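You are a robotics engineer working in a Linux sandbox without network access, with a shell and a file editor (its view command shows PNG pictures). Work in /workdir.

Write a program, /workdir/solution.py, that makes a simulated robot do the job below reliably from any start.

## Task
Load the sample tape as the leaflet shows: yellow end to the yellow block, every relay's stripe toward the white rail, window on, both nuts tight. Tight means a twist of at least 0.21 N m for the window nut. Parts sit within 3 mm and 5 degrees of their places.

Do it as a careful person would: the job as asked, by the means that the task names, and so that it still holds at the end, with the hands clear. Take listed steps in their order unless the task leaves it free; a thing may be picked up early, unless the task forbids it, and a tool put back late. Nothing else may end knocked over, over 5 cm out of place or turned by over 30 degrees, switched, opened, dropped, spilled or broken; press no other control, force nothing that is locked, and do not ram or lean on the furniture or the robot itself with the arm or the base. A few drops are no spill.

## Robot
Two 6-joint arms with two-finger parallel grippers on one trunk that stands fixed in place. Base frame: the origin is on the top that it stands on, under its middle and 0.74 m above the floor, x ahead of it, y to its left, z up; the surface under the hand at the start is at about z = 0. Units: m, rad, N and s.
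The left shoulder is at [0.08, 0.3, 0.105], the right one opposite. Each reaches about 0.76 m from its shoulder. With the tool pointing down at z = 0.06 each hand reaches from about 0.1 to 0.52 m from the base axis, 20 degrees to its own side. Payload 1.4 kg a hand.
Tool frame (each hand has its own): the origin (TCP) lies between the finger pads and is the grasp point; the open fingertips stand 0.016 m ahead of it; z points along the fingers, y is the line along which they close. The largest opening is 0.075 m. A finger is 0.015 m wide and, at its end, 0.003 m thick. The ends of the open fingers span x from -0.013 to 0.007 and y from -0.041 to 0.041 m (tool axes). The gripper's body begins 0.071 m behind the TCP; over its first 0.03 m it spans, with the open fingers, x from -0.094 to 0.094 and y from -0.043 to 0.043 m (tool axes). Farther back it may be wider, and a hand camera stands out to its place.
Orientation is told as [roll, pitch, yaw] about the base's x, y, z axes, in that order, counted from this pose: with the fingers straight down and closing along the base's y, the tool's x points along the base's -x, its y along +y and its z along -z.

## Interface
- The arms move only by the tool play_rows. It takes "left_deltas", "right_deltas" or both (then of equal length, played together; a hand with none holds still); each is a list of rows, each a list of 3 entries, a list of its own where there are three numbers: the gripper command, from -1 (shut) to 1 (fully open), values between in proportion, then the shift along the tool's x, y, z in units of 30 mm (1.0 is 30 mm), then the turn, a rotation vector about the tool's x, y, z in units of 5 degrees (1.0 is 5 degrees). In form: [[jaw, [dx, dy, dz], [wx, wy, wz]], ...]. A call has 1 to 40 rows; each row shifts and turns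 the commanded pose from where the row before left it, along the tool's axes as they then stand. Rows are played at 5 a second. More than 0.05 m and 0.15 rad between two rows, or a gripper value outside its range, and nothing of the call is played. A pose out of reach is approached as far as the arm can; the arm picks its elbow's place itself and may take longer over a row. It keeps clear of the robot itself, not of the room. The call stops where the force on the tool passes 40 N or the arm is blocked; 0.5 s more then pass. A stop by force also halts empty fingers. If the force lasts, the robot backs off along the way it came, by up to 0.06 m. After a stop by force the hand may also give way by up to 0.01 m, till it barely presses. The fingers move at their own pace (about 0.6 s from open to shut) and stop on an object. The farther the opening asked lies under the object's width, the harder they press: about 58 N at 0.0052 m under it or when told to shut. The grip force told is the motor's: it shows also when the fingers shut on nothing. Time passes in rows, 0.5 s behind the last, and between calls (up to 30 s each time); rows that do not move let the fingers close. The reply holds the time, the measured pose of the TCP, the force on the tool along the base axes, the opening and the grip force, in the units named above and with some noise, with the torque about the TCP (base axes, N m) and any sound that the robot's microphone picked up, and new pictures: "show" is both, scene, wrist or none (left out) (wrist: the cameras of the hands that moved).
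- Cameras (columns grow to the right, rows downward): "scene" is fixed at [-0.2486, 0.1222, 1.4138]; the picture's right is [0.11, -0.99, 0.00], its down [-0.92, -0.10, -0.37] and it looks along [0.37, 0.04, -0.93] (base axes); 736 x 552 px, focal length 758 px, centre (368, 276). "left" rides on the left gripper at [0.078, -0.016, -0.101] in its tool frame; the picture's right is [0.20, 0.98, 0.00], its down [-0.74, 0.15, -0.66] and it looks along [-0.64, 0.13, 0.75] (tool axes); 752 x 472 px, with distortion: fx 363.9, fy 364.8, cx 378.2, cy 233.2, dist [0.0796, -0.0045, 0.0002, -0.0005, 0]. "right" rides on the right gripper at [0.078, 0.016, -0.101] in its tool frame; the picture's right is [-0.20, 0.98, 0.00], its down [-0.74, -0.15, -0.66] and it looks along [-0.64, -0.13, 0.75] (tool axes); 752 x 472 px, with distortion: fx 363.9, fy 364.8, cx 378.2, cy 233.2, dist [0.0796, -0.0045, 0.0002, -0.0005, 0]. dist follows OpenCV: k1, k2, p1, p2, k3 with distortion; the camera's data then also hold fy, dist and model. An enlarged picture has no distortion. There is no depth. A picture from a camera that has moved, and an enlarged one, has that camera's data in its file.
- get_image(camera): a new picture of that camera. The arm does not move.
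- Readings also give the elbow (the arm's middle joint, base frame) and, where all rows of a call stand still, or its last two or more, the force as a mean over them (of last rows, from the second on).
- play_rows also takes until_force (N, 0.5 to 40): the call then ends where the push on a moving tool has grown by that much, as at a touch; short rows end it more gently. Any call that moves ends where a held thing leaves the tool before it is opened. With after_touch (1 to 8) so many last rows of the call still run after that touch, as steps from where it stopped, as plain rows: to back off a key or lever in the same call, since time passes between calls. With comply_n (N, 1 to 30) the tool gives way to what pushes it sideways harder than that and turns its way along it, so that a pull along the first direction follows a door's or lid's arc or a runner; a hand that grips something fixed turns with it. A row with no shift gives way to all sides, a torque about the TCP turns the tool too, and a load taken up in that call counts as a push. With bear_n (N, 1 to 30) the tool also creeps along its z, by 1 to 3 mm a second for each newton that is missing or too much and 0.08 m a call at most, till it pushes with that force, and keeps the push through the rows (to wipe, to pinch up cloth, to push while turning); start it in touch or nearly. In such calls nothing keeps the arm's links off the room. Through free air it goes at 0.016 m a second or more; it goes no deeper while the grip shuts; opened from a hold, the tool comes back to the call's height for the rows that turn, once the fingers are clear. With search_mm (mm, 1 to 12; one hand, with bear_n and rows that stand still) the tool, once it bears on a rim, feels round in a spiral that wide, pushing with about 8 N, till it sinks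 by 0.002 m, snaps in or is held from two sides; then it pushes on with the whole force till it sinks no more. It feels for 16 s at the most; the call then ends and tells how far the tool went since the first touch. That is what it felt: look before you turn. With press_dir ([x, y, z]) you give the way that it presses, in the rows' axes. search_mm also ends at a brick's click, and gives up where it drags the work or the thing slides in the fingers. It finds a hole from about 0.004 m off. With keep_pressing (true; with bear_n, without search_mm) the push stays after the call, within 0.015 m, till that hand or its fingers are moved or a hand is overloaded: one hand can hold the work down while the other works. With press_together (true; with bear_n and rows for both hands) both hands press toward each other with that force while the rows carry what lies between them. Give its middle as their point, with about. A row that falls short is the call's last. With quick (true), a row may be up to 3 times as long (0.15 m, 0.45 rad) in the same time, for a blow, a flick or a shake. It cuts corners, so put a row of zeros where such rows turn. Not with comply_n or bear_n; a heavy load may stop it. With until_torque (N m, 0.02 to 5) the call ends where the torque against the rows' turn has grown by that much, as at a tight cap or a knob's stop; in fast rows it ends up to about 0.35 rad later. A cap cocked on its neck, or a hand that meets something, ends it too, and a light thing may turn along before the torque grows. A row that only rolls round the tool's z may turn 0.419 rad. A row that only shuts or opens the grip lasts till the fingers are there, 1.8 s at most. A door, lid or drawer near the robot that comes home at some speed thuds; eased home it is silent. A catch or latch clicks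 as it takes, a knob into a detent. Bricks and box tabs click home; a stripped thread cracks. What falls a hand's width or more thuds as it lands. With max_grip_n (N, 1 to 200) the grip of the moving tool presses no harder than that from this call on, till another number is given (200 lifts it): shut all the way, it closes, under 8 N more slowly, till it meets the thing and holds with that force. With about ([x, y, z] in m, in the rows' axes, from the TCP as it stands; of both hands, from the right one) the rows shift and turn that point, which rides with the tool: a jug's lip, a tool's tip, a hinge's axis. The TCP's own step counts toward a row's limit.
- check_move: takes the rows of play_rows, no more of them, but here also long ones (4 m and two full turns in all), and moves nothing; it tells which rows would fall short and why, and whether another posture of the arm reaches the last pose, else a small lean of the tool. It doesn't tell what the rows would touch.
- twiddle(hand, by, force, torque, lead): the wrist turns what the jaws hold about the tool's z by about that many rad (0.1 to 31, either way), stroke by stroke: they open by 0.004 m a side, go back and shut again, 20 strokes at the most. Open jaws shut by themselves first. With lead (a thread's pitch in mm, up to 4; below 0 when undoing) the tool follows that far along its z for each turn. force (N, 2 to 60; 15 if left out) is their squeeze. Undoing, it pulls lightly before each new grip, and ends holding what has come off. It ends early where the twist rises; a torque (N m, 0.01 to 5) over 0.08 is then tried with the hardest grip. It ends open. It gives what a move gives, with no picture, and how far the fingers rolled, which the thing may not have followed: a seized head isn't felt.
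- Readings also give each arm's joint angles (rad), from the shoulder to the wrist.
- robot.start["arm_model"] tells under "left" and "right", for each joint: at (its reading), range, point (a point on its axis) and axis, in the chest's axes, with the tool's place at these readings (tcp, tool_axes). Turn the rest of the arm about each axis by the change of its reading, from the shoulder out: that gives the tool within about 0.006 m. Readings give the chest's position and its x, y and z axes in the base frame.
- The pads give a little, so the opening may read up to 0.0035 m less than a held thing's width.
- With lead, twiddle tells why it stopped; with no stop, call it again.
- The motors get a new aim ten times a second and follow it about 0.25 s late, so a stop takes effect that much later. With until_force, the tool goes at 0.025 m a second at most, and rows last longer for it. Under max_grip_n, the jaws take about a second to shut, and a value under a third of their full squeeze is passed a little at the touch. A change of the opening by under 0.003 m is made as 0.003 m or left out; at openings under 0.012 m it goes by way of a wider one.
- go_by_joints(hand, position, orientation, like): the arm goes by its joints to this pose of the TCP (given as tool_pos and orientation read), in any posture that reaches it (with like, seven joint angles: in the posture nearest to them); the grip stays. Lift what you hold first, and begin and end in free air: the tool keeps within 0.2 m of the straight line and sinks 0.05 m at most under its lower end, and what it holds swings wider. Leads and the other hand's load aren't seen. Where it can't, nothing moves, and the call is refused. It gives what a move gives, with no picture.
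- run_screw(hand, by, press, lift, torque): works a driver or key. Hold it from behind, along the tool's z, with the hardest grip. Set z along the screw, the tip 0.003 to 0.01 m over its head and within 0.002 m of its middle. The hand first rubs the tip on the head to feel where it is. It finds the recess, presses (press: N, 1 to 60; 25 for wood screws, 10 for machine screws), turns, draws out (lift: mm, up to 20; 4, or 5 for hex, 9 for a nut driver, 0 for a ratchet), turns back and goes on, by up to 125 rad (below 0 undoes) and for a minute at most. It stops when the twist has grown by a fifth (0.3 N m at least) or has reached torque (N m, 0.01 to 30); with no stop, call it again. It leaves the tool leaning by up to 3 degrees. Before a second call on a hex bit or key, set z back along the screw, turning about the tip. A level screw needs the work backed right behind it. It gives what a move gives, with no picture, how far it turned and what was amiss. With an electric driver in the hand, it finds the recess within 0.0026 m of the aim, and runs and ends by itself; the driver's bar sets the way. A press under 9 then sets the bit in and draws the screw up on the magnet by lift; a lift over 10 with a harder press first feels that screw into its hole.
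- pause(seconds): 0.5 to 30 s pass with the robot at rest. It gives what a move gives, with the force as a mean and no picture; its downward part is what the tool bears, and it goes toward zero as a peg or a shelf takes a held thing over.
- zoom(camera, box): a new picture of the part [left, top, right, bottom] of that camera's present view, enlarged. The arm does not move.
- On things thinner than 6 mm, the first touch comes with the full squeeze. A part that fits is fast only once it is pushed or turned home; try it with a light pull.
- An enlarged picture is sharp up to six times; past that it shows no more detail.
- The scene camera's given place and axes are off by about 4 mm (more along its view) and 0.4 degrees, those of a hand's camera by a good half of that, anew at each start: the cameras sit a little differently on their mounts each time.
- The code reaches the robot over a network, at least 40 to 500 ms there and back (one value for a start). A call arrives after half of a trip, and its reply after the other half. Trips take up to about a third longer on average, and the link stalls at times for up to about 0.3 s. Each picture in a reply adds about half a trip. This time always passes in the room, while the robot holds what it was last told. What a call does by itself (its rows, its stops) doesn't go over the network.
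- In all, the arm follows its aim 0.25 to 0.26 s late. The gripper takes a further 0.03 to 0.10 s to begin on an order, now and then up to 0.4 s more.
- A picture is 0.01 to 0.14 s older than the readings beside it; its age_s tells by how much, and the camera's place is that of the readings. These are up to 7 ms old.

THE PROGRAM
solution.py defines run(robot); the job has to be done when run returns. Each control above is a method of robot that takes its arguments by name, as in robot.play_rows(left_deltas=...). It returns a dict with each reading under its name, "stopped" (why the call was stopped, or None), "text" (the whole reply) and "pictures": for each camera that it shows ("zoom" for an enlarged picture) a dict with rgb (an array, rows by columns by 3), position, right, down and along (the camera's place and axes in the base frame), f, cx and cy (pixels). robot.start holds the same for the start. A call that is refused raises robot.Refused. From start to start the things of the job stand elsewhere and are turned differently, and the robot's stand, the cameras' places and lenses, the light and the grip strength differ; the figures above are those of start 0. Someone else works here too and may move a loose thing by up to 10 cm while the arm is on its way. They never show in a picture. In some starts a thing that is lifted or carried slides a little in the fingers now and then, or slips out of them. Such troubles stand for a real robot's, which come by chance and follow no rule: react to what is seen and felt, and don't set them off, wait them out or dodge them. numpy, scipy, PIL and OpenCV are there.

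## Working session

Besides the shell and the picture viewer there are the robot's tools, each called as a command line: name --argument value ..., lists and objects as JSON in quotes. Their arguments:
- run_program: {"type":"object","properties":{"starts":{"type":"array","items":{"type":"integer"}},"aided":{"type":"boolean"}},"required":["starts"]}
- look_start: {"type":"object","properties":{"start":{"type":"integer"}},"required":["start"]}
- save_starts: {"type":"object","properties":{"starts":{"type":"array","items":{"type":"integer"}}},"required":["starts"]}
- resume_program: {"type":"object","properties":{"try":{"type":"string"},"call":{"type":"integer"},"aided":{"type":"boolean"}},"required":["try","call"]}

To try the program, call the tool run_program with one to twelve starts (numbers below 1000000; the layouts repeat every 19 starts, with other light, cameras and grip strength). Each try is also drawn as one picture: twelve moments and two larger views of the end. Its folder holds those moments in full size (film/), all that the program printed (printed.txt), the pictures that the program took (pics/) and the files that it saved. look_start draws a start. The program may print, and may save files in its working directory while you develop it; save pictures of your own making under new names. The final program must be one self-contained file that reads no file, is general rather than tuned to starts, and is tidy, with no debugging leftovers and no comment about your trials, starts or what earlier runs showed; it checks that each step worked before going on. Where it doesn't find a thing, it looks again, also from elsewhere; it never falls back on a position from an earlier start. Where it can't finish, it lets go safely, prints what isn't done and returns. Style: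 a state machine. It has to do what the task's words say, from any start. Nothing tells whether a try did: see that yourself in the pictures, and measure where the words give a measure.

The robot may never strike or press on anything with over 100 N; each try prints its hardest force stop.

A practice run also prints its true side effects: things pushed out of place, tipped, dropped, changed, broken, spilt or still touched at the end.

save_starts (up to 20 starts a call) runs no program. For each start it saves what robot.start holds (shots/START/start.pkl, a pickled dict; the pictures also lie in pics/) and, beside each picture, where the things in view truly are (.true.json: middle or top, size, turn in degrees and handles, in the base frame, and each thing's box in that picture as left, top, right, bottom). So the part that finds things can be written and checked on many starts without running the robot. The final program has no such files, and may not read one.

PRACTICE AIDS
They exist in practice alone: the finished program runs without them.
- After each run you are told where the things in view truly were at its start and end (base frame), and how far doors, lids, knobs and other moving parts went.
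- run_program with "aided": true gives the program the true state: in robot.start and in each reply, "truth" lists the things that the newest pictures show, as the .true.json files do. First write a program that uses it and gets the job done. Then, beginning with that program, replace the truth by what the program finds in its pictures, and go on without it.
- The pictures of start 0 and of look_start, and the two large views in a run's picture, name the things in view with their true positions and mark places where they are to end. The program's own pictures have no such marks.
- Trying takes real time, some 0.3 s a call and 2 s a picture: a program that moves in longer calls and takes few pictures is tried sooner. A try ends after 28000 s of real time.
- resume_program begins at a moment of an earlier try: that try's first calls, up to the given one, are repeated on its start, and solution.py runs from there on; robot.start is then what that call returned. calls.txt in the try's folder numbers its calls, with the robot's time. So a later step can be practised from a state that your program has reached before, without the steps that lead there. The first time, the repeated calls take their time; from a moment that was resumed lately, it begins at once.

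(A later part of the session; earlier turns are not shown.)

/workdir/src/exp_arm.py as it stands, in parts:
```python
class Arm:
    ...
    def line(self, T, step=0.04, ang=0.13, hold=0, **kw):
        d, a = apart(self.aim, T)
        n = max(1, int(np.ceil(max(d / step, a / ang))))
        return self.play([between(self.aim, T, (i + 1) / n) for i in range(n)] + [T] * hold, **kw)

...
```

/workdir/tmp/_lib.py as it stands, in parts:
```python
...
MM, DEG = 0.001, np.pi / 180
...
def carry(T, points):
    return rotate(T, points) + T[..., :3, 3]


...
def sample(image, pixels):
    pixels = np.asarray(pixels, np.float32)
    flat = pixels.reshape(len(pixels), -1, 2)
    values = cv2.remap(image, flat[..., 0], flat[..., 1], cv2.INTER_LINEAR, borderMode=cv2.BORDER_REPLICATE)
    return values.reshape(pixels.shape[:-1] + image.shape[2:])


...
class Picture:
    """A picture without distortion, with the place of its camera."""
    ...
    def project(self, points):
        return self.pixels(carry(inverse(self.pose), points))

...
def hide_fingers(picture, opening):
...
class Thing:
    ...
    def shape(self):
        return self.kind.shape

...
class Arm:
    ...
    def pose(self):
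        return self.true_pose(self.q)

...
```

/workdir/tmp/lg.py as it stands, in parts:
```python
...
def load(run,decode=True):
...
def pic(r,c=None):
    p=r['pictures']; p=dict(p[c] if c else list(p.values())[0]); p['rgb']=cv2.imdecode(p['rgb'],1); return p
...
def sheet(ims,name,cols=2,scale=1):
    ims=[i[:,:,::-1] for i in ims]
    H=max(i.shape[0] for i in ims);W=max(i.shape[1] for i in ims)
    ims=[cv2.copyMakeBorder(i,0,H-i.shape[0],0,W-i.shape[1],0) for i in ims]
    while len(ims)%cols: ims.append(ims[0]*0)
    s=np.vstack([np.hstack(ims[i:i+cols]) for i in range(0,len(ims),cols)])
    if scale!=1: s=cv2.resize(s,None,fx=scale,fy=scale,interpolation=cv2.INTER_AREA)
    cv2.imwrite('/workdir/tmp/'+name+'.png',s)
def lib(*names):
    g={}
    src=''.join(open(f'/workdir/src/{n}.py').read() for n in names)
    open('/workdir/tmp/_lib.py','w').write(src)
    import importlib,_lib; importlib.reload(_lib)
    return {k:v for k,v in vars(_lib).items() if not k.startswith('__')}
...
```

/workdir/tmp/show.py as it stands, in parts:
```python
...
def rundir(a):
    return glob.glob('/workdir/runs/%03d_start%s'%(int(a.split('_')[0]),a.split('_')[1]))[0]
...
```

```bash
cd /workdir && cat src/vis.py; cat src/dev.py src/devlog.py src/x4.py build.sh
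```

```text
# ---------------------------------------------------------------- pictures and the shapes in them

WARM, PALE, DARK, BLUE = range(4)


def ramp(value, low, high):
    return np.clip((value - low) / (high - low), 0, 1)


def camera_pose(data):
    axes = np.column_stack([data["right"], data["down"], data["along"]])
    return frame(Rotation.from_matrix(axes).as_matrix(), data["position"])


def sample(image, pixels):
    pixels = np.asarray(pixels, np.float32)
    flat = pixels.reshape(len(pixels), -1, 2)
    values = cv2.remap(image, flat[..., 0], flat[..., 1], cv2.INTER_LINEAR, borderMode=cv2.BORDER_REPLICATE)
    return values.reshape(pixels.shape[:-1] + image.shape[2:])


def directions(tone, spread=3):
    """For each of eight directions, how much of an edge lies across it at or next to each pixel."""
    gx, gy = cv2.Sobel(tone, -1, 1, 0) / 4, cv2.Sobel(tone, -1, 0, 1) / 4
    xx, xy, yy = (product @ np.ones(3, np.float32) for product in (gx * gx, gx * gy, gy * gy))
    strength, angle = (xx + yy) / (xx + yy + 0.15 ** 2), 0.5 * np.arctan2(2 * xy, xx - yy)
    layers = (strength * ((np.cos(angle - k * np.pi / 8) ** 2) ** 2) ** 2 for k in range(8))
    return np.array([cv2.GaussianBlur(cv2.dilate(layer, np.ones((spread, spread))), (0, 0), 0.8) for layer in layers], np.float32)


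def direction_index(across):
    return np.round(np.arctan2(across[..., 1], across[..., 0]) * 8 / np.pi).astype(int) % 8


class Picture:
    """A picture without distortion, with the place of its camera."""

    def __init__(self, data):
        self.rgb, self.pose = data["rgb"], camera_pose(data)
        self.f, self.centre = data["f"], np.array([data["cx"], data["cy"]]) - 0.5
        self.height, self.width = self.rgb.shape[:2]
        self.hidden = np.zeros((self.height, self.width), np.uint8)

    @property
    @lru_cache(6)
    def tone(self):
        return cv2.GaussianBlur(np.log(self.rgb.astype(np.float32) + 40), (0, 0), 0.7)

    @lru_cache(3)
    def layers(self, shrink):
        return directions(cv2.resize(self.tone, None, fx=1 / shrink, fy=1 / shrink, interpolation=cv2.INTER_AREA))

    @property
    @lru_cache(3)
    def colours(self):
        """How orange or yellow, how white, how black and how blue each pixel is. Glare pales orange; shade greys white."""
        r, g, b = cv2.split(cv2.GaussianBlur(self.rgb.astype(np.float32), (0, 0), 0.7))
        least, most = np.minimum(np.minimum(r, g), b), np.maximum(np.maximum(r, g), b)
        return cv2.merge([ramp((r - b) / (r + 15) + 0.1 * ramp(r, 170, 220), 0.27, 0.42) * ramp((r + 5) / (g + 5), 0.88, 0.98),
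                          (0.4 * ramp(least, 25, 45) + 0.6 * ramp(least, 90, 210)) * ramp(least / (most + 1), 0.7, 0.82),
                          ramp(most, 90, 40), ramp((b - r) / (b + 15), 0.25, 0.45) * ramp((b + 5) / (g + 5), 1.05, 1.25)])

    @property
    def eye(self):
        return self.pose[:3, 3]

    def scale(self, point):
        """Pixels to a millimetre at a point."""
        return MM * self.f / length(point - self.eye)

    def pixels(self, points):
        """Pixels of points that are given in the camera's axes."""
        return self.centre + self.f * points[..., :2] / np.maximum(points[..., 2:], 1e-3)

    def project(self, points):
        return self.pixels(carry(inverse(self.pose), points))

    def rays(self, pixels):
        xy = (np.asarray(pixels, float) - self.centre) / self.f
        return rotate(self.pose, np.concatenate([xy, np.ones_like(xy[..., :1])], -1))

    def at_height(self, pixels, z):
        rays = self.rays(pixels)
        return self.eye + rays * (z - self.eye[2]) / np.minimum(rays[..., 2:], -1e-3)

    def shows(self, pixels, border=3):
        u, v = np.moveaxis(np.round(pixels).astype(int), -1, 0)
        inside = (u >= border) & (v >= border) & (u < self.width - border) & (v < self.height - border)
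        return inside & (self.hidden[np.clip(v, 0, self.height - 1), np.clip(u, 0, self.width - 1)] == 0)

    def sees(self, points, others=()):
        """Which of the points are in view and not behind one of the other things."""
        seen = self.shows(self.project(points)) & (dot(points - self.eye, self.pose[:3, 2]) > 0.02)
        for other in others:
            seen &= ~other.hides(points, self.eye)
        return seen

    def hiding(self, points, others):
        """Those of the other things that hide one of the points."""
        return [other for other in others if other.hides(points, self.eye).any()]

    def swung(self, pose, step):
        """The pose turned about the camera so that it appears shifted by so many pixels."""
        pixel = self.project(pose[:3, 3])
        return spin(np.cross(unit(self.rays(pixel)), unit(self.rays(pixel + step))), 1.0, self.eye) @ pose


class Shape:
    """A part's edges (points with the two faces that meet there), coloured spots and convex solids, drawn up in mm."""

    def __init__(self, spacing):
        self.spacing, self.rows, self.paints, self.solids = spacing, [], [], []

    def edge(self, a, b, n1, n2=None, weight=1.0, smooth=False):
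        a, b = np.asarray(a, float), np.asarray(b, float)
        count = max(1, int(round(length(b - a) / self.spacing)))
        for s in (np.arange(count) + 0.5) / count:
            self.rows.append(np.r_[MM * (a + s * (b - a)), unit(b - a), n1, n1 if n2 is None else n2, smooth, weight])

    def outline(self, corners, normal, weight=1.0):
        for a, b in zip(corners, corners[1:] + corners[:1]):
            self.edge(a, b, normal, weight=weight)

    def patch(self, x0, x1, y0, y1, z, weight=1.0):
        self.outline([(x0, y0, z), (x1, y0, z), (x1, y1, z), (x0, y1, z)], EZ, weight)

    def paint(self, low, high, normal, colour, present=1, spacing=None):
        """A flat field, between two corners, that has a colour or lacks it."""
        size = np.subtract(high, low)
        counts = np.maximum(np.round(np.abs(size) / (spacing or 2 * self.spacing)), 1).astype(int)
        area = np.prod(np.abs(size[size != 0])) / counts.prod()
        for cell in np.ndindex(*counts):
            self.paints.append(np.r_[MM * (low + size * (np.array(cell) + 0.5) / counts), normal, colour, present, area])

    def block(self, low, high):
        self.solids.append((np.vstack([np.eye(3), -np.eye(3)]), MM * np.r_[np.maximum(low, high), -np.minimum(low, high)]))

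    def box(self, low, high, bevel=0.0, foot=0.3, weight=1.0, solid=True):
        low, high = np.minimum(low, high), np.maximum(low, high)
        ends = {-1: low + bevel, 1: high - bevel}
        if solid:
            self.block(low + bevel / 2, high - bevel / 2)
        for k in range(3):
            i, j = (k + 1) % 3, (k + 2) % 3
            for si, sj in ((-1, -1), (-1, 1), (1, -1), (1, 1)):
                a = np.zeros(3)
                a[i], a[j] = ends[si][i], ends[sj][j]
                b = a.copy()
                a[k], b[k] = ends[-1][k], ends[1][k]
                n1, n2 = si * np.eye(3)[i], sj * np.eye(3)[j]
                share = weight * (foot if (n1 + n2)[2] < 0 else 1.0)
                if share and bevel:
                    for n in (n1, n2):
                        self.edge(a + bevel * n, b + bevel * n, n, unit(n1 + n2), share)
                elif share:
                    self.edge(a, b, n1, n2, share)

    def ring(self, x, y, z, radius, face1, face2, weight=1.0):
        """A circle between two faces, each given by the outward and the upward part of its normal."""
        count = max(12, int(round(2 * np.pi * radius / self.spacing)))
        for out in around(np.arange(count) * 2 * np.pi / count):
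            normals = [unit(r * out + h * EZ) for r, h in (face1, face2)]
            self.rows.append(np.r_[MM * (np.array([x, y, z]) + radius * out), np.cross(EZ, out), normals[0], normals[1], 0, weight])

    def lathe(self, x, y, profile, weights):
        """A round body from its (radius, height) points, lowest first, with a weight for the circle at each."""
        faces = [(0, -1)] + [(z1 - z0, r0 - r1) for (r0, z0), (r1, z1) in zip(profile, profile[1:])] + [(0, 1)]
        for k, (radius, z) in enumerate(profile):
            if weights[k]:
                self.ring(x, y, z, radius, faces[k], faces[k + 1], weights[k])
        step, axis, sides = np.pi / 24, np.array([x, y, 0]), around(np.arange(12) * np.pi / 6)
        for (r0, z0), (r1, z1) in zip(profile, profile[1:]):
            if r0 == r1:
                for a in np.arange(48) * step:
                    p = axis + r0 * around(a)
                    self.edge(p + z0 * EZ, p + z1 * EZ, around(a - step / 2), around(a + step / 2), smooth=True)
                self.solids.append((np.vstack([sides, EZ, -EZ]), MM * np.r_[sides @ axis + 0.95 * r0, z1, -z0]))

    def add(self, other, offset):
        """Takes in another shape at an offset in metres."""
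        self.rows += [np.r_[row[:3] + offset, row[3:]] for row in other.rows]
        self.solids += [(normals, offsets + normals @ offset) for normals, offsets in other.solids]
        return self.finish()

    def finish(self):
        rows, paints = np.array(self.rows), np.array(self.paints).reshape(-1, 9)
        self.points, self.tangents, self.n1, self.n2 = (rows[:, i:i + 3] for i in (0, 3, 6, 9))
        self.smooth, self.weight = rows[:, 12] > 0, rows[:, 13]
        self.spots, self.spot_normals = paints[:, :3], paints[:, 3:6]
        self.colour, self.present, self.area = paints[:, 6].astype(int), paints[:, 7], paints[:, 8]
        self.low, self.high = self.points.min(0), self.points.max(0)
        return self

    def gap(self, points):
        """About how far each point is from the solids; below zero inside one."""
        return np.min([(points @ normals.T - offsets).max(-1) for normals, offsets in self.solids], 0)

    def covers(self, points, eye):
        """Which of the points lie behind one of the solids, seen from the eye."""
        sight, distance, middle = unit(eye - points), length(eye - points), (self.low + self.high) / 2
        covered = length(np.cross(middle - eye, sight)) < 0.6 * length(self.high - self.low)
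        points, sight, distance, behind = points[covered], sight[covered], distance[covered], False
        for normals, offsets in self.solids:
            rate, room = normals @ sight.T, offsets[:, None] - 1e-4 - normals @ points.T
            t = room / np.where(np.abs(rate) < 1e-9, 1e-9, rate)
            behind |= np.maximum(np.where(rate < 0, t, 0).max(0), 0) < np.where(rate >= 0, t, distance).min(0)
        covered[covered] = behind
        return covered

    def visible(self, eye):
        """Indices of the edge points that can be seen from the eye."""
        d1, d2 = dot(self.n1, eye - self.points), dot(self.n2, eye - self.points)
        index = np.flatnonzero((d1 * d2 < 0) | ((d1 > 0) & ~self.smooth))
        return index[~self.covers(self.points[index], eye)]

    def colouring(self, picture, pose, others=()):
        """The area in square mm that each coloured spot shows, and the colours that the picture has there."""
        eye, spots = carry(inverse(pose), picture.eye), carry(pose, self.spots)
        areas = self.area * np.maximum(dot(self.spot_normals, unit(eye - self.spots)), 0) * picture.sees(spots, others)
        return areas, sample(picture.colours, picture.project(spots))


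class Edges:
    """The edge points of a shape as one picture should show them."""

    def __init__(self, picture, shape, pose, others=()):
        self.picture, self.seen = picture, inverse(picture.pose) @ pose
        index = shape.visible(inverse(self.seen)[:3, 3])
        self.index = index[picture.sees(carry(pose, shape.points[index]), others)]
        self.points, self.weight = shape.points[self.index], shape.weight[self.index]
        self.local = carry(self.seen, self.points)
        self.pixels = picture.pixels(self.local)
        self.along = unit(picture.pixels(carry(self.seen, self.points + 1e-4 * shape.tangents[self.index])) - self.pixels)
        self.across = self.along[:, ::-1] * [-1, 1]

    def match(self, reach):
        """For each point, the offset to the likeliest edge within reach pixels and the trust in it."""
        line = self.pixels[:, None] + np.arange(-reach - 2, reach + 3)[None, :, None] * self.across[:, None]
        tone = sum(sample(self.picture.tone, line + s * self.along[:, None]) for s in (-1.5, 0, 1.5)) / 3
        strength = length(tone[:, 2:] - tone[:, :-2])
        left, mid, right = strength[:, :-2], strength[:, 1:-1], strength[:, 2:]
        steps = np.arange(-reach, reach + 1)
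        trust = np.where((mid >= left) & (mid > right), mid ** 2 / (mid ** 2 + 0.1 ** 2), 0)
        best = np.argmax(trust * mid ** 0.4 * np.exp(-0.5 * (steps / (0.6 * reach)) ** 2), 1)
        left, mid, right, trust = (a[np.arange(len(best)), best] for a in (left, mid, right, trust))
        return steps[best] + np.clip(0.5 * (right - left) / np.maximum(2 * mid - left - right, 1e-6), -0.5, 0.5), trust

    def slopes(self):
        """Pixels across each edge for a shift and a turn of the shape in its own axes."""
        (x, y, z), (nx, ny) = self.local.T, self.across.T
        push = (self.picture.f / z)[:, None] * np.column_stack([nx, ny, -(nx * x + ny * y) / z]) @ self.seen[:3, :3]
        return np.hstack([push, np.cross(self.points, push)])

    def slide(self, reach, shrink):
        """The shift, within reach pixels, that lays the points best on the picture's edges, and how well they lie."""
        if len(self.index) < 10:
            return np.zeros(2), 0.0
        n = int(reach / shrink) + 1
        layers = np.pad(self.picture.layers(shrink), ((0, 0), (n, n + 1), (n, n + 1)), constant_values=0.15)
        total = np.zeros((2 * n + 1, 2 * n + 1), np.float32)
        for k, (u, v), weight in zip(direction_index(self.across), ((self.pixels + 0.5) / shrink).astype(int), self.weight):
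            total += weight * layers[k, v:v + 2 * n + 1, u:u + 2 * n + 1]
        v, u = np.unravel_index(np.argmax(total), total.shape)
        return shrink * np.array([u - n, v - n], float), total[v, u] / self.weight.sum()


class Fit:
    """The pose near a guess in which a shape's edges lie best on the edges in the pictures; its score goes from 0 to 1."""

    def __init__(self, pictures, shape, guess, reaches, slack=(0.02,) * 3 + (0.3,) * 3, axes=np.eye(3), others=()):
        scaled = np.kron(np.eye(2), axes) / np.array(slack)[:, None]
        pose, prior = guess, scaled.T @ scaled
        self.pose, self.score, self.bonus, self.count, self.information = guess, 0.0, 0.0, 0, prior
        for reach in reaches:
            views = [edges for edges in (Edges(picture, shape, pose, others) for picture in pictures) if len(edges.index) > 3]
            if not views:
                return
            offset, trust = map(np.concatenate, zip(*(edges.match(reach) for edges in views)))
            slopes, weight = np.vstack([edges.slopes() for edges in views]), np.concatenate([edges.weight for edges in views])
            drift, step, width = twist(inverse(guess) @ pose), np.zeros(6), 0.35 * reach
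            for _ in range(4):
                w = weight * trust / (1 + ((offset - slopes @ step) / width) ** 2) ** 2 / (4 * width ** 2 + 2)
                information = slopes.T @ (slopes * w[:, None]) + prior
                step = np.linalg.solve(information, slopes.T @ (w * offset) - prior @ drift)
            pose = pose @ untwist(step)
        self.pose, self.count, self.information = pose, len(offset), information
        self.score = float(weight @ (trust * np.exp(-0.5 * ((offset - slopes @ step) / (0.6 * reaches[-1])) ** 2)) / weight.sum())


KINDS = {"tape jig": JIG, "carrier strip": STRIP, "relay": RELAY, "jig window": WINDOW, "window nut": NUT, "leaflet": LEAFLET}
def true_thing(t):
    k = KINDS[t["name"]]; c = np.array(t["centre"]); R = spin(EZ, t["yaw"] * DEG)
    off = {JIG: (0, 0, -c[2]), STRIP: (0, 0, -.0105), WINDOW: (0, 0, -.0125), LEAFLET: (0, -.0965, -c[2])}.get(k, (0, 0, 0))
    return Thing(k, shift(c) @ R @ shift(off))

for _n, _k in list(globals().items()):
    if isinstance(_k, Kind): _k.tag = _n

_look = Arm.look
def logged_look(self, *a):
    p = _look(self, *a); LOG("picture", side=self.side, pose=p.pose, tool=p.tool, opening=p.opening, q=p.q, mount=self.mount); return p
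Arm.look = logged_look

import io as _io, base64 as _b64, zlib as _zlib
def snapshot(job):
    names = {id(v): k for k, v in globals().items() if isinstance(v, (type, Kind))}
    names.update({id(v.shape): k + ".shape" for k, v in globals().items() if isinstance(v, Kind)})
    names[id(job.robot)] = "robot"
    class P(_pickle.Pickler):
        def persistent_id(self, o): return names.get(id(o))
    if job.pictures: return ""
    f = _io.BytesIO(); P(f).dump(job); return _b64.b64encode(_zlib.compress(f.getvalue())).decode()

def restore(text, robot):
    class U(_pickle.Unpickler):
        def persistent_load(self, name): return eval(name, globals(), dict(robot=robot))
    return U(_io.BytesIO(_zlib.decompress(_b64.b64decode(text)))).load()

RESUME = None
def run(robot):
    global LOG
    robot = Logged(robot)
    job = restore(RESUME[1], robot) if RESUME else None
    def LOG(what, **kw):
        robot.note(what, **kw)
        if what == "state": robot.note("snapshot", name=kw["name"], text=snapshot(job))
    try:
        if RESUME: job.run(getattr(job, RESUME[0]))
        else:
            job = Job(robot); job.run(job.survey)
    except Trouble as e:
        LOG("trouble", text=str(e)); print("TROUBLE", e)


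import pickle as _pickle, time as _time


class Logged:
    """Development only: records every call and reply."""
    def __init__(self, robot):
        self._r = robot; self.start = robot.start; self.Refused = robot.Refused
        self._f = open("log.pkl", "wb"); self._n = 0; self.truth = robot.start.get("truth"); self.time = 0
        self._put("start", {}, robot.start)

    def _put(self, name, kw, r):
        r = dict(r)
        if r.get("pictures"):
            r["pictures"] = {c: dict(p, rgb=cv2.imencode(".png", p["rgb"])[1]) for c, p in r["pictures"].items()}
        _pickle.dump((name, kw, r), self._f); self._f.flush()

    def note(self, what, **kw):
        _pickle.dump(("note", dict(kw, what=what, call=self._n, time=self.time), {}), self._f); self._f.flush()

    def __getattr__(self, name):
        fn = getattr(self._r, name)
        def call(**kw):
            r = fn(**kw); self._n += 1
            self.truth = r.get("truth", self.truth); self.time = r.get("time", self.time)
            self._put(name, kw, r)
            return r
        return call

# development only: lets parts fall on the way, to practise the recovery
_play, _dropped, _state = Arm.play, set(), {}
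def _play2(self, aims, **options):
    if "rng" not in _state: _state["rng"] = np.random.default_rng(int(abs(self.robot.start["left_tool_pos"][0]) * 1e6))
    rng = _state["rng"]
    if self.held and len(aims) > 3 and id(self.held) not in _dropped and self.pose[2, 3] > 0.03 and self.true_pose(self.kin.joints(aims[-1]))[2, 3] > 0.065:
        _dropped.add(id(self.held))
        if rng.random() < {"relay": 0.4, "nut": 0.9, "strip": 0.5, "window": 0.5}[self.held.kind.name]:
            k = int(len(aims) * rng.uniform(0.3, 1.0)) + 1
            _play(self, aims[:k], **options)
            self.jaw = self.opening + 0.01; _play(self, [self.aim]); self.jaw = 0.0; _play(self, [self.aim])
            LOG("DROP", kind=self.held.kind.name, pose=self.pose)
            raise Trouble("test drop of the %s" % self.held.kind.name)
    return _play(self, aims, **options)
Arm.play = _play2
#!/bin/bash
cd /workdir/src; cat kin.py vis.py parts.py hand.py rec.py arm.py plan.py $(ls hunt.py 2>/dev/null) job.py devlog.py dev.py "$@" > ../solution.py; python -m pyflakes ../solution.py 2>/dev/null; python -c "import ast;ast.parse(open('../solution.py').read())"
```

```bash
cd /workdir/tmp && ls -t | head -40; ls ../runs | tail -20; grep -n -E "found|DROP|trouble" o47.txt | cut -c1-330 | head -40
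```

```text
o47.txt
o40.txt
a.png
_lib.py
tr2.py
m1.py
c3.py
c2.py
c1.py
p2_r5.txt
s2.py
p2.py
n4.py
n3.py
n2.py
s1.py
v6.py
r7.py
relays19.pkl
v5.py
snap.py
nuts.pkl
n1.py
o2.txt
o1.txt
r6.py
r5.py
r4.py
r3.py
ed.py
r2.py
r1.py
relays2.pkl
rds.py
relays.pkl
mkds.py
show.py
replay.py
h1b.txt
h1a.txt
018_start15
018_start17
018_start3
018_start4
018_start6
018_start7
018_start9
019_start19
019_start20
019_start22
019_start26
019_start29
019_start36
020_start40
020_start42
020_start43
020_start44
020_start46
020_start47
021_start46
8:78 176s found strip things=[(np.float64(1.54), [0.216, 0.492, 0.004], -114), (np.float64(0.77), [0.366, 0.507, 0.004], 87), (np.float64(0.56), [0.315, 0.288, 0.004], -3), (np.float64(0.31), [0.345, 0.804, 0.004], -3)]
9:78 176s found window things=[(np.float64(1.96), [0.369, 0.483, 0.004], 87), (np.float64(1.45), [0.366, 0.432, 0.004], 87), (np.float64(1.39), [0.372, 0.546, 0.004], 87), (np.float64(1.06), [0.375, 0.597, 0.004], 87)]
10:78 176s found relay things=[(np.float64(1.21), [0.333, 0.171, 0.012], 0), (np.float64(1.16), [0.303, -0.108, 0.012], 0), (np.float64(1.15), [0.303, -0.171, 0.012], 0), (np.float64(1.14), [0.267, -0.006, 0.012], 0), (np.float64(1.13), [0.378, -0.27, 0.012], 0), (np.float64(1.11), [0.228, -0.243, 0.012], 0), (np.float64(1.11), 
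11:78 176s found nut things=[(np.float64(1.37), [0.279, -0.228, 0.013], 0), (np.float64(1.36), [0.339, -0.315, 0.013], 0), (np.float64(0.81), [0.372, 0.594, 0.013], 0), (np.float64(0.81), [0.36, 0.366, 0.013], 0)]
19:90 226s DROP strip (217 493 54 y-114 t179)
20:90 226s trouble test drop of the strip
23:98 235s found strip things=[(np.float64(1.7), [0.219, 0.492, 0.004], -114), (np.float64(1.0), [0.246, 0.555, 0.004], 69), (np.float64(0.98), [0.189, 0.426, 0.004], -114), (np.float64(0.4), [0.282, 0.681, 0.004], 75)]
42:150 304s DROP relay (301 244 111 y96 t179)
43:150 304s trouble test drop of the relay
46:157 316s found relay things=[(np.float64(0.64), [0.348, 0.093, 0.012], 0), (np.float64(0.6), [0.249, 0.27, 0.046], 0), (np.float64(0.59), [0.27, 0.285, 0.046], 0), (np.float64(0.26), [0.249, 0.309, 0.046], 0), (np.float64(0.25), [0.231, 0.294, 0.046], 0), (np.float64(0.22), [0.204, 0.291, 0.012], 0), (np.float64(0.14), [0.27,
50:165 336s found relay things=[(np.float64(0.66), [0.438, -0.045, 0.012], 0), (np.float64(0.54), [0.447, -0.06, 0.046], 0), (np.float64(0.52), [0.276, 0.009, 0.046], 0), (np.float64(0.42), [0.282, 0.006, 0.012], 0), (np.float64(0.32), [0.345, 0.087, 0.012], 0), (np.float64(0.32), [0.27, 0.276, 0.046], 0), (np.float64(0.2), [0.2
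54:173 355s found relay things=[(np.float64(1.06), [0.27, -0.012, 0.046], 0), (np.float64(0.95), [0.465, -0.117, 0.046], 0), (np.float64(0.92), [0.438, -0.066, 0.046], 0), (np.float64(0.88), [0.477, -0.111, 0.012], 0), (np.float64(0.81), [0.45, -0.051, 0.012], 0), (np.float64(0.78), [0.282, -0.009, 0.012], 0), (np.float64(0.77),
115:327 587s DROP relay (297 -177 64 y-170 t150)
116:327 587s trouble test drop of the relay
119:335 596s found relay things=[(np.float64(1.09), [0.303, -0.174, 0.012], 0), (np.float64(1.03), [0.225, -0.234, 0.046], 0), (np.float64(0.93), [0.459, -0.123, 0.012], 0), (np.float64(0.84), [0.231, -0.225, 0.012], 0), (np.float64(0.78), [0.369, -0.255, 0.046], 0), (np.float64(0.16), [0.396, -0.279, 0.012], 0), (np.float64(0.1
148:416 727s DROP relay (233 -241 69 y-98 t165)
149:416 727s trouble test drop of the relay
152:424 737s found relay things=[(np.float64(1.06), [0.231, -0.243, 0.012], 0), (np.float64(0.79), [0.24, -0.225, 0.012], 0), (np.float64(0.55), [0.369, -0.282, 0.046], 0), (np.float64(0.16), [0.363, -0.276, 0.012], 0), (np.float64(0.12), [0.396, -0.27, 0.012], 0), (np.float64(0.05), [0.177, -0.165, 0.012], 0), (np.float64(0.04)
160:435 756s trouble this grip does not reach the place of relay 6
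189:562 942s found window things=[(np.float64(1.98), [0.369, 0.483, 0.004], 87), (np.float64(1.39), [0.366, 0.432, 0.004], 87), (np.float64(1.39), [0.372, 0.546, 0.004], 87), (np.float64(1.28), [0.234, 0.183, 0.038], 81)]
190:562 942s found relay things=[(np.float64(1.12), [0.243, 0.234, 0.046], 0), (np.float64(1.09), [0.24, 0.21, 0.046], 0), (np.float64(1.01), [0.225, 0.108, 0.046], 0), (np.float64(0.77), [0.246, 0.267, 0.046], 0), (np.float64(0.74), [0.231, 0.309, 0.046], 0), (np.float64(0.41), [0.273, 0.294, 0.046], 0), (np.float64(0.39), [0.3
191:562 942s found nut things=[(np.float64(1.36), [0.279, -0.228, 0.013], 0), (np.float64(1.36), [0.339, -0.315, 0.013], 0), (np.float64(1.0), [0.246, 0.234, 0.046], 0), (np.float64(0.94), [0.252, 0.258, 0.046], 0)]
202:569 990s trouble no hand can take the relay
208:578 1005s found relay things=[(np.float64(0.65), [0.258, 0.273, 0.046], 0), (np.float64(0.58), [0.222, 0.174, 0.046], 0), (np.float64(0.48), [0.213, 0.108, 0.046], 0), (np.float64(0.22), [0.216, 0.132, 0.046], 0), (np.float64(0.22), [0.219, 0.153, 0.046], 0), (np.float64(0.21), [0.228, 0.282, 0.046], 0), (np.float64(0.2), [0
212:586 1031s found relay things=[(np.float64(0.98), [0.234, 0.201, 0.046], 0), (np.float64(0.81), [0.243, 0.261, 0.046], 0), (np.float64(0.69), [0.264, 0.261, 0.046], 0), (np.float64(0.26), [0.267, 0.282, 0.046], 0), (np.float64(0.22), [0.231, 0.282, 0.046], 0), (np.float64(0.22), [0.237, 0.225, 0.046], 0), (np.float64(0.12), [
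216:594 1059s found relay things=[(np.float64(1.04), [0.246, 0.261, 0.046], 0), (np.float64(0.97), [0.342, 0.084, 0.012], 0), (np.float64(0.63), [0.222, 0.114, 0.046], 0), (np.float64(0.63), [0.234, 0.171, 0.046], 0), (np.float64(0.59), [0.222, 0.135, 0.046], 0), (np.float64(0.48), [0.267, 0.282, 0.046], 0), (np.float64(0.39), [
224:646 1158s found window things=[(np.float64(2.01), [0.369, 0.483, 0.004], 87), (np.float64(1.51), [0.366, 0.432, 0.004], 87), (np.float64(1.42), [0.372, 0.534, 0.004], 87), (np.float64(1.26), [0.234, 0.186, 0.038], 81)]
225:646 1158s found relay things=[(np.float64(1.16), [0.225, 0.114, 0.046], 0), (np.float64(0.92), [0.231, 0.159, 0.046], 0), (np.float64(0.8), [0.231, 0.309, 0.046], 0), (np.float64(0.67), [0.243, 0.234, 0.046], 0), (np.float64(0.61), [0.246, 0.261, 0.046], 0), (np.float64(0.5), [0.351, 0.087, 0.012], 0), (np.float64(0.46), [0.
226:646 1158s found nut things=[(np.float64(1.4), [0.339, -0.315, 0.013], 0), (np.float64(1.38), [0.279, -0.228, 0.013], 0), (np.float64(1.03), [0.237, 0.162, 0.046], 0), (np.float64(1.0), [0.234, 0.138, 0.046], 0)]
236:659 1212s found relay things=[(np.float64(1.05), [0.219, 0.108, 0.046], 0), (np.float64(0.64), [0.222, 0.129, 0.046], 0), (np.float64(0.61), [0.339, 0.072, 0.012], 0), (np.float64(0.45), [0.354, 0.087, 0.012], 0), (np.float64(0.43), [0.231, 0.282, 0.046], 0), (np.float64(0.4), [0.264, 0.27, 0.046], 0), (np.float64(0.22), [0.
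240:667 1238s found relay things=[(np.float64(1.0), [0.219, 0.111, 0.046], 0), (np.float64(0.58), [0.345, 0.084, 0.012], 0), (np.float64(0.43), [0.339, 0.063, 0.012], 0), (np.float64(0.22), [0.234, 0.219, 0.046], 0), (np.float64(0.19), [0.198, 0.249, 0.046], 0), (np.float64(0.18), [0.225, 0.153, 0.046], 0), (np.float64(0.17), [0
244:675 1262s found relay things=[(np.float64(0.89), [0.219, 0.111, 0.046], 0), (np.float64(0.61), [0.345, 0.084, 0.012], 0), (np.float64(0.57), [0.342, 0.063, 0.012], 0), (np.float64(0.56), [0.234, 0.219, 0.046], 0), (np.float64(0.49), [0.234, 0.198, 0.046], 0), (np.float64(0.19), [0.213, 0.267, 0.046], 0), (np.float64(0.18), [
252:726 1354s found window things=[(np.float64(1.96), [0.369, 0.483, 0.004], 87), (np.float64(1.4), [0.372, 0.543, 0.004], 87), (np.float64(1.4), [0.366, 0.432, 0.004], 87), (np.float64(1.28), [0.234, 0.183, 0.038], 81)]
253:726 1354s found relay things=[(np.float64(1.11), [0.243, 0.231, 0.046], 0), (np.float64(0.77), [0.24, 0.207, 0.046], 0), (np.float64(0.75), [0.234, 0.306, 0.046], 0), (np.float64(0.69), [0.246, 0.258, 0.046], 0), (np.float64(0.66), [0.237, 0.186, 0.046], 0), (np.float64(0.66), [0.225, 0.111, 0.046], 0), (np.float64(0.5), [0.
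254:726 1354s found nut things=[(np.float64(1.39), [0.339, -0.315, 0.013], 0), (np.float64(1.37), [0.279, -0.228, 0.013], 0), (np.float64(0.9), [0.246, 0.234, 0.046], 0), (np.float64(0.88), [0.243, 0.21, 0.046], 0)]
264:739 1411s found relay things=[(np.float64(0.77), [0.222, 0.174, 0.046], 0), (np.float64(0.48), [0.243, 0.258, 0.046], 0), (np.float64(0.48), [0.267, 0.282, 0.046], 0), (np.float64(0.39), [0.336, 0.078, 0.012], 0), (np.float64(0.26), [0.222, 0.312, 0.012], 0), (np.float64(0.24), [0.219, 0.153, 0.046], 0), (np.float64(0.12), [
268:747 1437s found relay things=[(np.float64(0.47), [0.339, 0.078, 0.012], 0), (np.float64(0.39), [0.219, 0.108, 0.046], 0), (np.float64(0.36), [0.237, 0.243, 0.046], 0), (np.float64(0.33), [0.222, 0.312, 0.012], 0), (np.float64(0.23), [0.267, 0.282, 0.046], 0), (np.float64(0.22), [0.231, 0.285, 0.046], 0), (np.float64(0.2), [0
272:755 1464s found relay things=[(np.float64(1.07), [0.24, 0.204, 0.046], 0), (np.float64(1.06), [0.234, 0.174, 0.046], 0), (np.float64(0.73), [0.243, 0.225, 0.046], 0), (np.float64(0.49), [0.225, 0.156, 0.046], 0), (np.float64(0.37), [0.231, 0.135, 0.046], 0), (np.float64(0.25), [0.348, 0.087, 0.012], 0), (np.float64(0.2), [0.
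280:806 1553s found window things=[(np.float64(1.99), [0.369, 0.483, 0.004], 87), (np.float64(1.4), [0.372, 0.546, 0.004], 87), (np.float64(1.39), [0.366, 0.432, 0.004], 87), (np.float64(1.14), [0.225, 0.135, 0.038], 81)]
281:806 1553s found relay things=[(np.float64(1.1), [0.243, 0.234, 0.046], 0), (np.float64(1.06), [0.228, 0.135, 0.046], 0), (np.float64(0.67), [0.246, 0.267, 0.046], 0), (np.float64(0.4), [0.273, 0.294, 0.046], 0), (np.float64(0.35), [0.738, 0.432, 0.012], 0), (np.float64(0.34), [0.351, 0.087, 0.012], 0), (np.float64(0.29), [0.
```

```bash
cd /workdir/tmp && cat show.py; cat snap.py; cat replay.py; cat lg.py
```

```text
"""python show.py RUNDIR [from_call [to_call]] : print the notes; module: overlays"""
from lg import *
np.set_printoptions(precision=1,suppress=True,linewidth=200,sign=' ')
GAMMA=.7
def fmt(k,v):
    if k in('off','lead'): return '%s[%s|%s]'%(k,' '.join('%.1f'%x for x in v[:3]*1000),' '.join('%.1f'%x for x in np.degrees(v[3:])))
    if isinstance(v,np.ndarray) and v.shape==(4,4): return '%s(%.0f %.0f %.0f y%.0f t%.0f)'%(k if k!='pose' else '',*(v[:3,3]*1000),np.degrees(np.arctan2(v[1,0],v[0,0])),np.degrees(np.arccos(np.clip(v[2,2],-1,1))))
    if k in('opening','width'): return '%s=%.1f'%(k,v*1000)
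    if isinstance(v,(float,np.floating)): return '%s=%.2f'%(k,v)
    if isinstance(v,tuple): return '%s=%s'%(k,tuple(int(x) for x in v))
    return str(v) if isinstance(v,str) else '%s=%s'%(k,v)
def rundir(a):
    return glob.glob('/workdir/runs/%03d_start%s'%(int(a.split('_')[0]),a.split('_')[1]))[0]
def show(run,a=0,b=10**6,calls=False):
    n=0
    for name,kw,r in load(run):
        if name not in('note','start'):
            n+=1
            if a<=n<=b and (r.get('stopped') or calls or name in('twiddle',) or 'ound' in r.get('text','')): print('   #%d'%n,name,r.get('stopped'),' | '.join(l for l in r['text'].split('\n') if not l.startswith(('left_','right_','chest','time','truth')))[:400])
        if name=='note' and a<=kw['call']<=b and kw['what'] not in ('picture','snapshot'):
            print(kw['call'],'%.0fs'%kw['time'],kw['what'] if kw['what'] not in('fit','state') else '',' '.join(fmt(k,v) for k,v in kw.items() if k not in('what','call','time','others')))
def overlays(run,calls,G,name='a',cols=3,scale=.68):
    K={n:k for n,k in G.items() if type(k).__name__=='Kind'}; K.update({k.name:k for n,k in list(K.items())[::-1]}); ims=[]; n=0; P=None
    for nm,kw,r in load(run):
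        if nm not in('note','start'):
            n+=1; P=None
            if r.get('pictures') and calls(n): P=G['Picture'](pic(r)); ims.append((255*(P.rgb/255.)**GAMMA).astype(np.uint8)); cv2.putText(ims[-1],str(n),(5,25),0,.9,(255,0,0),2); ci=0
        elif nm=='note' and P is not None:
            if kw['what']=='picture': P.pose=kw['pose']; P.tool=kw['tool']; G['hide_fingers'](P,kw['opening'])
            if kw['what']=='fit':
                oth=[G['Thing'](K[k],p) for k,p in kw.get('others',[])] or ([last] if ci and 'others' not in kw else [])
                draw(P,G['Edges'](P,K[kw['kind']].shape,kw['pose'],oth),[(255,0,255),(0,255,255),(255,255,0)][ci%3],ims[-1]); ci+=1
                last=G['Thing'](K[kw['kind']],kw['pose'])
    sheet(ims,name,cols,scale)
if __name__=='__main__':
    if sys.argv[1]=='-p':
        G=lib('kin','vis','parts','hand','rec','arm'); s=sys.argv[3]
        want=(lambda n:int(s.split('-')[0])<=n<=int(s.split('-')[1])) if '-' in s else (lambda n:n in map(int,s.split(',')))
        overlays(rundir(sys.argv[2]),want,G,'a',*[f(x) for f,x in zip((int,float),sys.argv[4:])])
    else: show(rundir(sys.argv[1]),*map(int,sys.argv[2:]))
"""job=snap('19_29',call) : the job object at the last snapshot before that call"""
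from lg import *
from show import rundir
G=lib('kin','vis','parts','hand','rec','arm','plan','hunt','job','devlog','dev'); globals().update(G)
import _lib
_lib.LOG=lambda what,**kw: None
def snap(run,call):
    s=[kw for n,kw,r in load(rundir(run)) if n=='note' and kw['what']=='snapshot' and kw['call']<=call and kw['text']][-1]
    print('snapshot',s['call'],s['name']); return restore(s['text'],None)
"""Replays the pictures of a logged run through survey/gauge/take_stock. python replay.py 18_11"""
from lg import *
import time,resource
from show import rundir
class Replay:
    class Refused(Exception): pass
    def __init__(s,run,limit=40):
        s.shots=[]; last=None
        with open(run+'/log.pkl','rb') as f:
            while len(s.shots)<limit:
                try: n,kw,r=pickle.load(f)
                except Exception: break
                if n=='start':
                    s.start=r
                    for c in r['pictures']: r['pictures'][c]=pic(r,c)
                elif n=='zoom': s.shots.append((last,r))
                elif n!='note' and 'left_tool_pos' in r: last=r
        s.k=0
    def play_rows(s,**kw): return dict(s.shots[min(s.k,len(s.shots)-1)][0],stopped=None,text='')
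    go_by_joints=play_rows
    def zoom(s,**kw):
        r=s.shots[s.k][1]; s.k+=1; return dict(r,pictures=dict(zoom=pic(r)))
def mem(): return resource.getrusage(resource.RUSAGE_SELF).ru_maxrss//1024
def report(G,things,st):
    T=truth(st); out=[]
    names={'strip':'carrier strip','window':'jig window','relay':'relay','nut':'window nut'}
    for t in things:
        c=[np.array(x['centre']) for x in T if x['name']==names.get(t.kind.name)]
        if c: out.append('%s%s:%.0f(%.2f)'%('' ,t.kind.name[0],1000*min(np.linalg.norm((x-t.place)[:2]) for x in c),getattr(t,'rank',0)))
    return ' '.join(out)
if __name__=='__main__':
    G=lib('kin','vis','parts','hand','rec','arm','plan','hunt','job'); import _lib
    t0=time.process_time()
    def LOG(what,**kw):
        if what in('found','leaflet') and '-v' in sys.argv: print('  ',what,kw.get('kind',''),'%.0fs %dMB'%(time.process_time()-t0,mem()),[t[0] for t in kw.get('things',[])])
    _lib.LOG=LOG
    for a in sys.argv[1:]:
        if a[0]=='-': continue
        t0=time.process_time(); print(a,'start %dMB'%mem())
        job=G['Job'](Replay(rundir(a))); state=job.survey
        while state!=job.choose:
            name=state.__name__; state=state(); print('  ',name,'%.0fs %dMB'%(time.process_time()-t0,mem()))
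        print(report(G,job.room.things,int(a.split('_')[1])))
import pickle,cv2,numpy as np,glob,sys
sys.path.insert(0,'/workdir/src')
def load(run,decode=True):
    if isinstance(run,int): run=glob.glob(f'/workdir/runs/{run:03d}_*')[0]
    out=[]
    with open(run+'/log.pkl','rb') as f:
        while True:
            try: e=pickle.load(f)
            except Exception: break
            out.append(e)
    return out
def pic(r,c=None):
    p=r['pictures']; p=dict(p[c] if c else list(p.values())[0]); p['rgb']=cv2.imdecode(p['rgb'],1); return p
def tagged(log):
    d={};t=None
    for n,kw,r in log:
        if n=='note': t=kw['what']; d[t]=[]
        elif n in('get_image','zoom') and t: d[t].append(pic(r))
    return d
def sheet(ims,name,cols=2,scale=1):
    ims=[i[:,:,::-1] for i in ims]
    H=max(i.shape[0] for i in ims);W=max(i.shape[1] for i in ims)
    ims=[cv2.copyMakeBorder(i,0,H-i.shape[0],0,W-i.shape[1],0) for i in ims]
    while len(ims)%cols: ims.append(ims[0]*0)
    s=np.vstack([np.hstack(ims[i:i+cols]) for i in range(0,len(ims),cols)])
    if scale!=1: s=cv2.resize(s,None,fx=scale,fy=scale,interpolation=cv2.INTER_AREA)
    cv2.imwrite('/workdir/tmp/'+name+'.png',s)
def lib(*names):
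    g={}
    src=''.join(open(f'/workdir/src/{n}.py').read() for n in names)
    open('/workdir/tmp/_lib.py','w').write(src)
    import importlib,_lib; importlib.reload(_lib)
    return {k:v for k,v in vars(_lib).items() if not k.startswith('__')}
def draw(P,edges,col=(255,0,255),im=None):
    im=P.rgb.copy() if im is None else im
    for p in edges.pixels: cv2.circle(im,tuple(np.round(p*16).astype(int)),10,col,-1,cv2.LINE_AA,4)
    return im
def truth(i):
    import json
    out=[]
    for c in ('scene','left','right'):
        for t in json.load(open(f'/workdir/shots/{i%19}/pics/000_{c}.true.json'))['things']:
            if not any(o['name']==t['name'] and o['centre']==t['centre'] for o in out): out.append(t)
    return out
```

```bash
cd /workdir/tmp && python show.py 20_47 148 185 | cut -c1-220; python show.py -p 20_47 151-166 3 0.6
```

```text
150 304s DROP relay (301 244 111 y96 t179)
150 304s trouble test drop of the relay
150 304s  recover
151 305s  search
157 316s found relay things=[(np.float64(0.64), [0.348, 0.093, 0.012], 0), (np.float64(0.6), [0.249, 0.27, 0.046], 0), (np.float64(0.59), [0.27, 0.285, 0.046], 0), (np.float64(0.26), [0.249, 0.309, 0.046], 0), (np.float6
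157 316s  inspect
159 328s  RELAY (348 74 12 y-49 t180) score=0.35 inspect
159 328s  search
165 336s found relay things=[(np.float64(0.66), [0.438, -0.045, 0.012], 0), (np.float64(0.54), [0.447, -0.06, 0.046], 0), (np.float64(0.52), [0.276, 0.009, 0.046], 0), (np.float64(0.42), [0.282, 0.006, 0.012], 0), (np.fl
165 336s  inspect
167 349s  RELAY (440 -61 18 y-85 t94) score=0.15 inspect
167 349s  search
173 355s found relay things=[(np.float64(1.06), [0.27, -0.012, 0.046], 0), (np.float64(0.95), [0.465, -0.117, 0.046], 0), (np.float64(0.92), [0.438, -0.066, 0.046], 0), (np.float64(0.88), [0.477, -0.111, 0.012], 0), (np.
173 355s  inspect
175 368s  RELAY (268 -6 25 y-73 t4) score=0.75 inspect
175 368s  approach
175 368s plan left choice=(0, 0, 23) cost=0.55 rest=None
177 373s  RELAY (268 -2 24 y-71 t17) score=0.35 approach
177 373s  search
177 373s  choose
177 373s  inspect
179 376s  RELAY (270 -5 18 y-74 t1) score=0.81 inspect
179 376s  approach
179 376s plan left choice=(0, 0, 23) cost=0.53 rest=None
181 379s  RELAY (271 -3 17 y-74 t1) score=0.83 approach
181 379s  grasp
183 382s step off[-1.1 -3.8 -8.8|0.0 0.0 -0.1] push=1.00
184 383s step off[-0.9 -1.6 -3.8|0.0 0.0 -0.1] push=1.00
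185 384s step off[-0.6 0.6 0.6|0.0 0.0 -0.0] push=0.80
```

View /workdir/tmp/a.png

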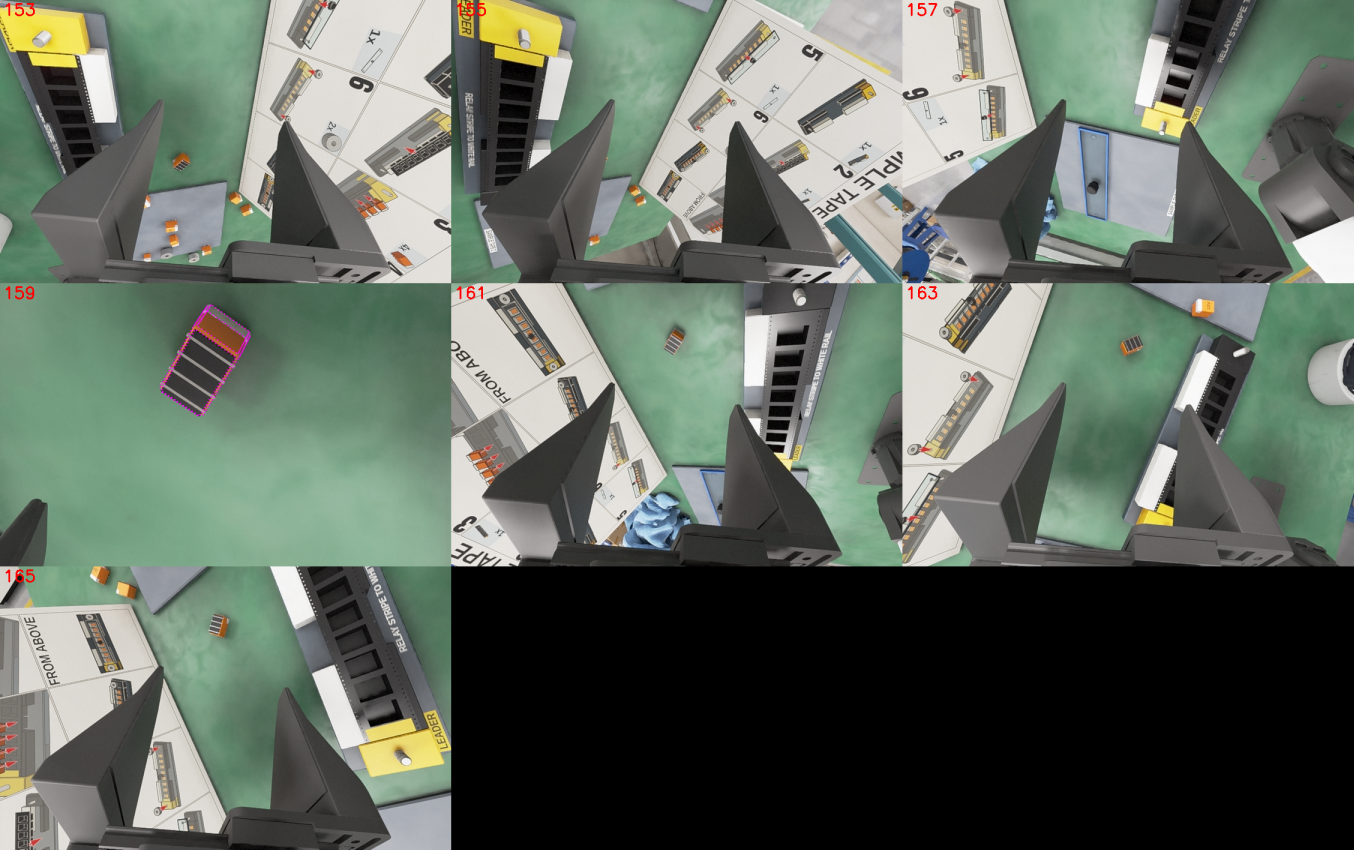

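```bash
cd /workdir/tmp && cat > u1.py <<'E'
from lg import *
from show import rundir
G=lib('kin','vis','parts','hand','rec','arm'); globals().update(G)
def shots(run):
    n=0;out={}
    for nm,kw,r in load(rundir(run)):
        if nm not in('note','start'):
            n+=1;P=None
            if r.get('pictures'): P=r
        elif nm=='note' and kw['what']=='picture' and P is not None: out[n]=dict(r=P,**kw)
        elif nm=='note' and kw['what']=='fit' and n in out: out[n].setdefault('fits',[]).append(kw)
    return out
def picture(s):
    P=Picture(pic(s['r'])); P.pose=s['pose']; P.tool=s['tool']; hide_fingers(P,s['opening']); return P
if __name__=='__main__':
    S=shots('20_47'); s=S[159]; P=picture(s); pose=s['fits'][0]['pose']
    # rectified view of the underside
    g=np.mgrid[-16:16:0.05,-12:12:0.05].transpose(1,2,0)
    pts=np.dstack([g[...,1],g[...,0],np.full(g.shape[:2],-8.6)])*MM
    im=sample(P.rgb,P.project(carry(pose,pts)))
    for y in range(-16,17,2): cv2.line(im,(0,int((y+16)/.05)),(12,int((y+16)/.05)),(255,0,0),1); cv2.putText(im,str(y),(14,int((y+16)/.05)+4),0,.4,(255,0,0),1)
    for x in range(-12,13,2): cv2.line(im,(int((x+12)/.05),0),(int((x+12)/.05),12),(255,0,0),1); cv2.putText(im,str(x),(int((x+12)/.05)-5,24),0,.4,(255,0,0),1)
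    u,v=P.project(pose[:3,3]).astype(int); crop=cv2.resize(P.rgb[max(v-130,0):v+130,u-130:u+130],None,fx=2.4,fy=2.4)
    sheet([im,crop],'a',2)
    print(P.rgb[v-5:v+25:3,u-20])
E
python u1.py
```

```text
[[  29   27   25]
 [ 123  118  113]
 [ 113  110  105]
 [  27   25   23]
 [  27   26   26]
 [  27   27   27]
 [  28   27   26]
 [  25   25   24]
 [  28   27   26]
 [  29   27   27]]
```

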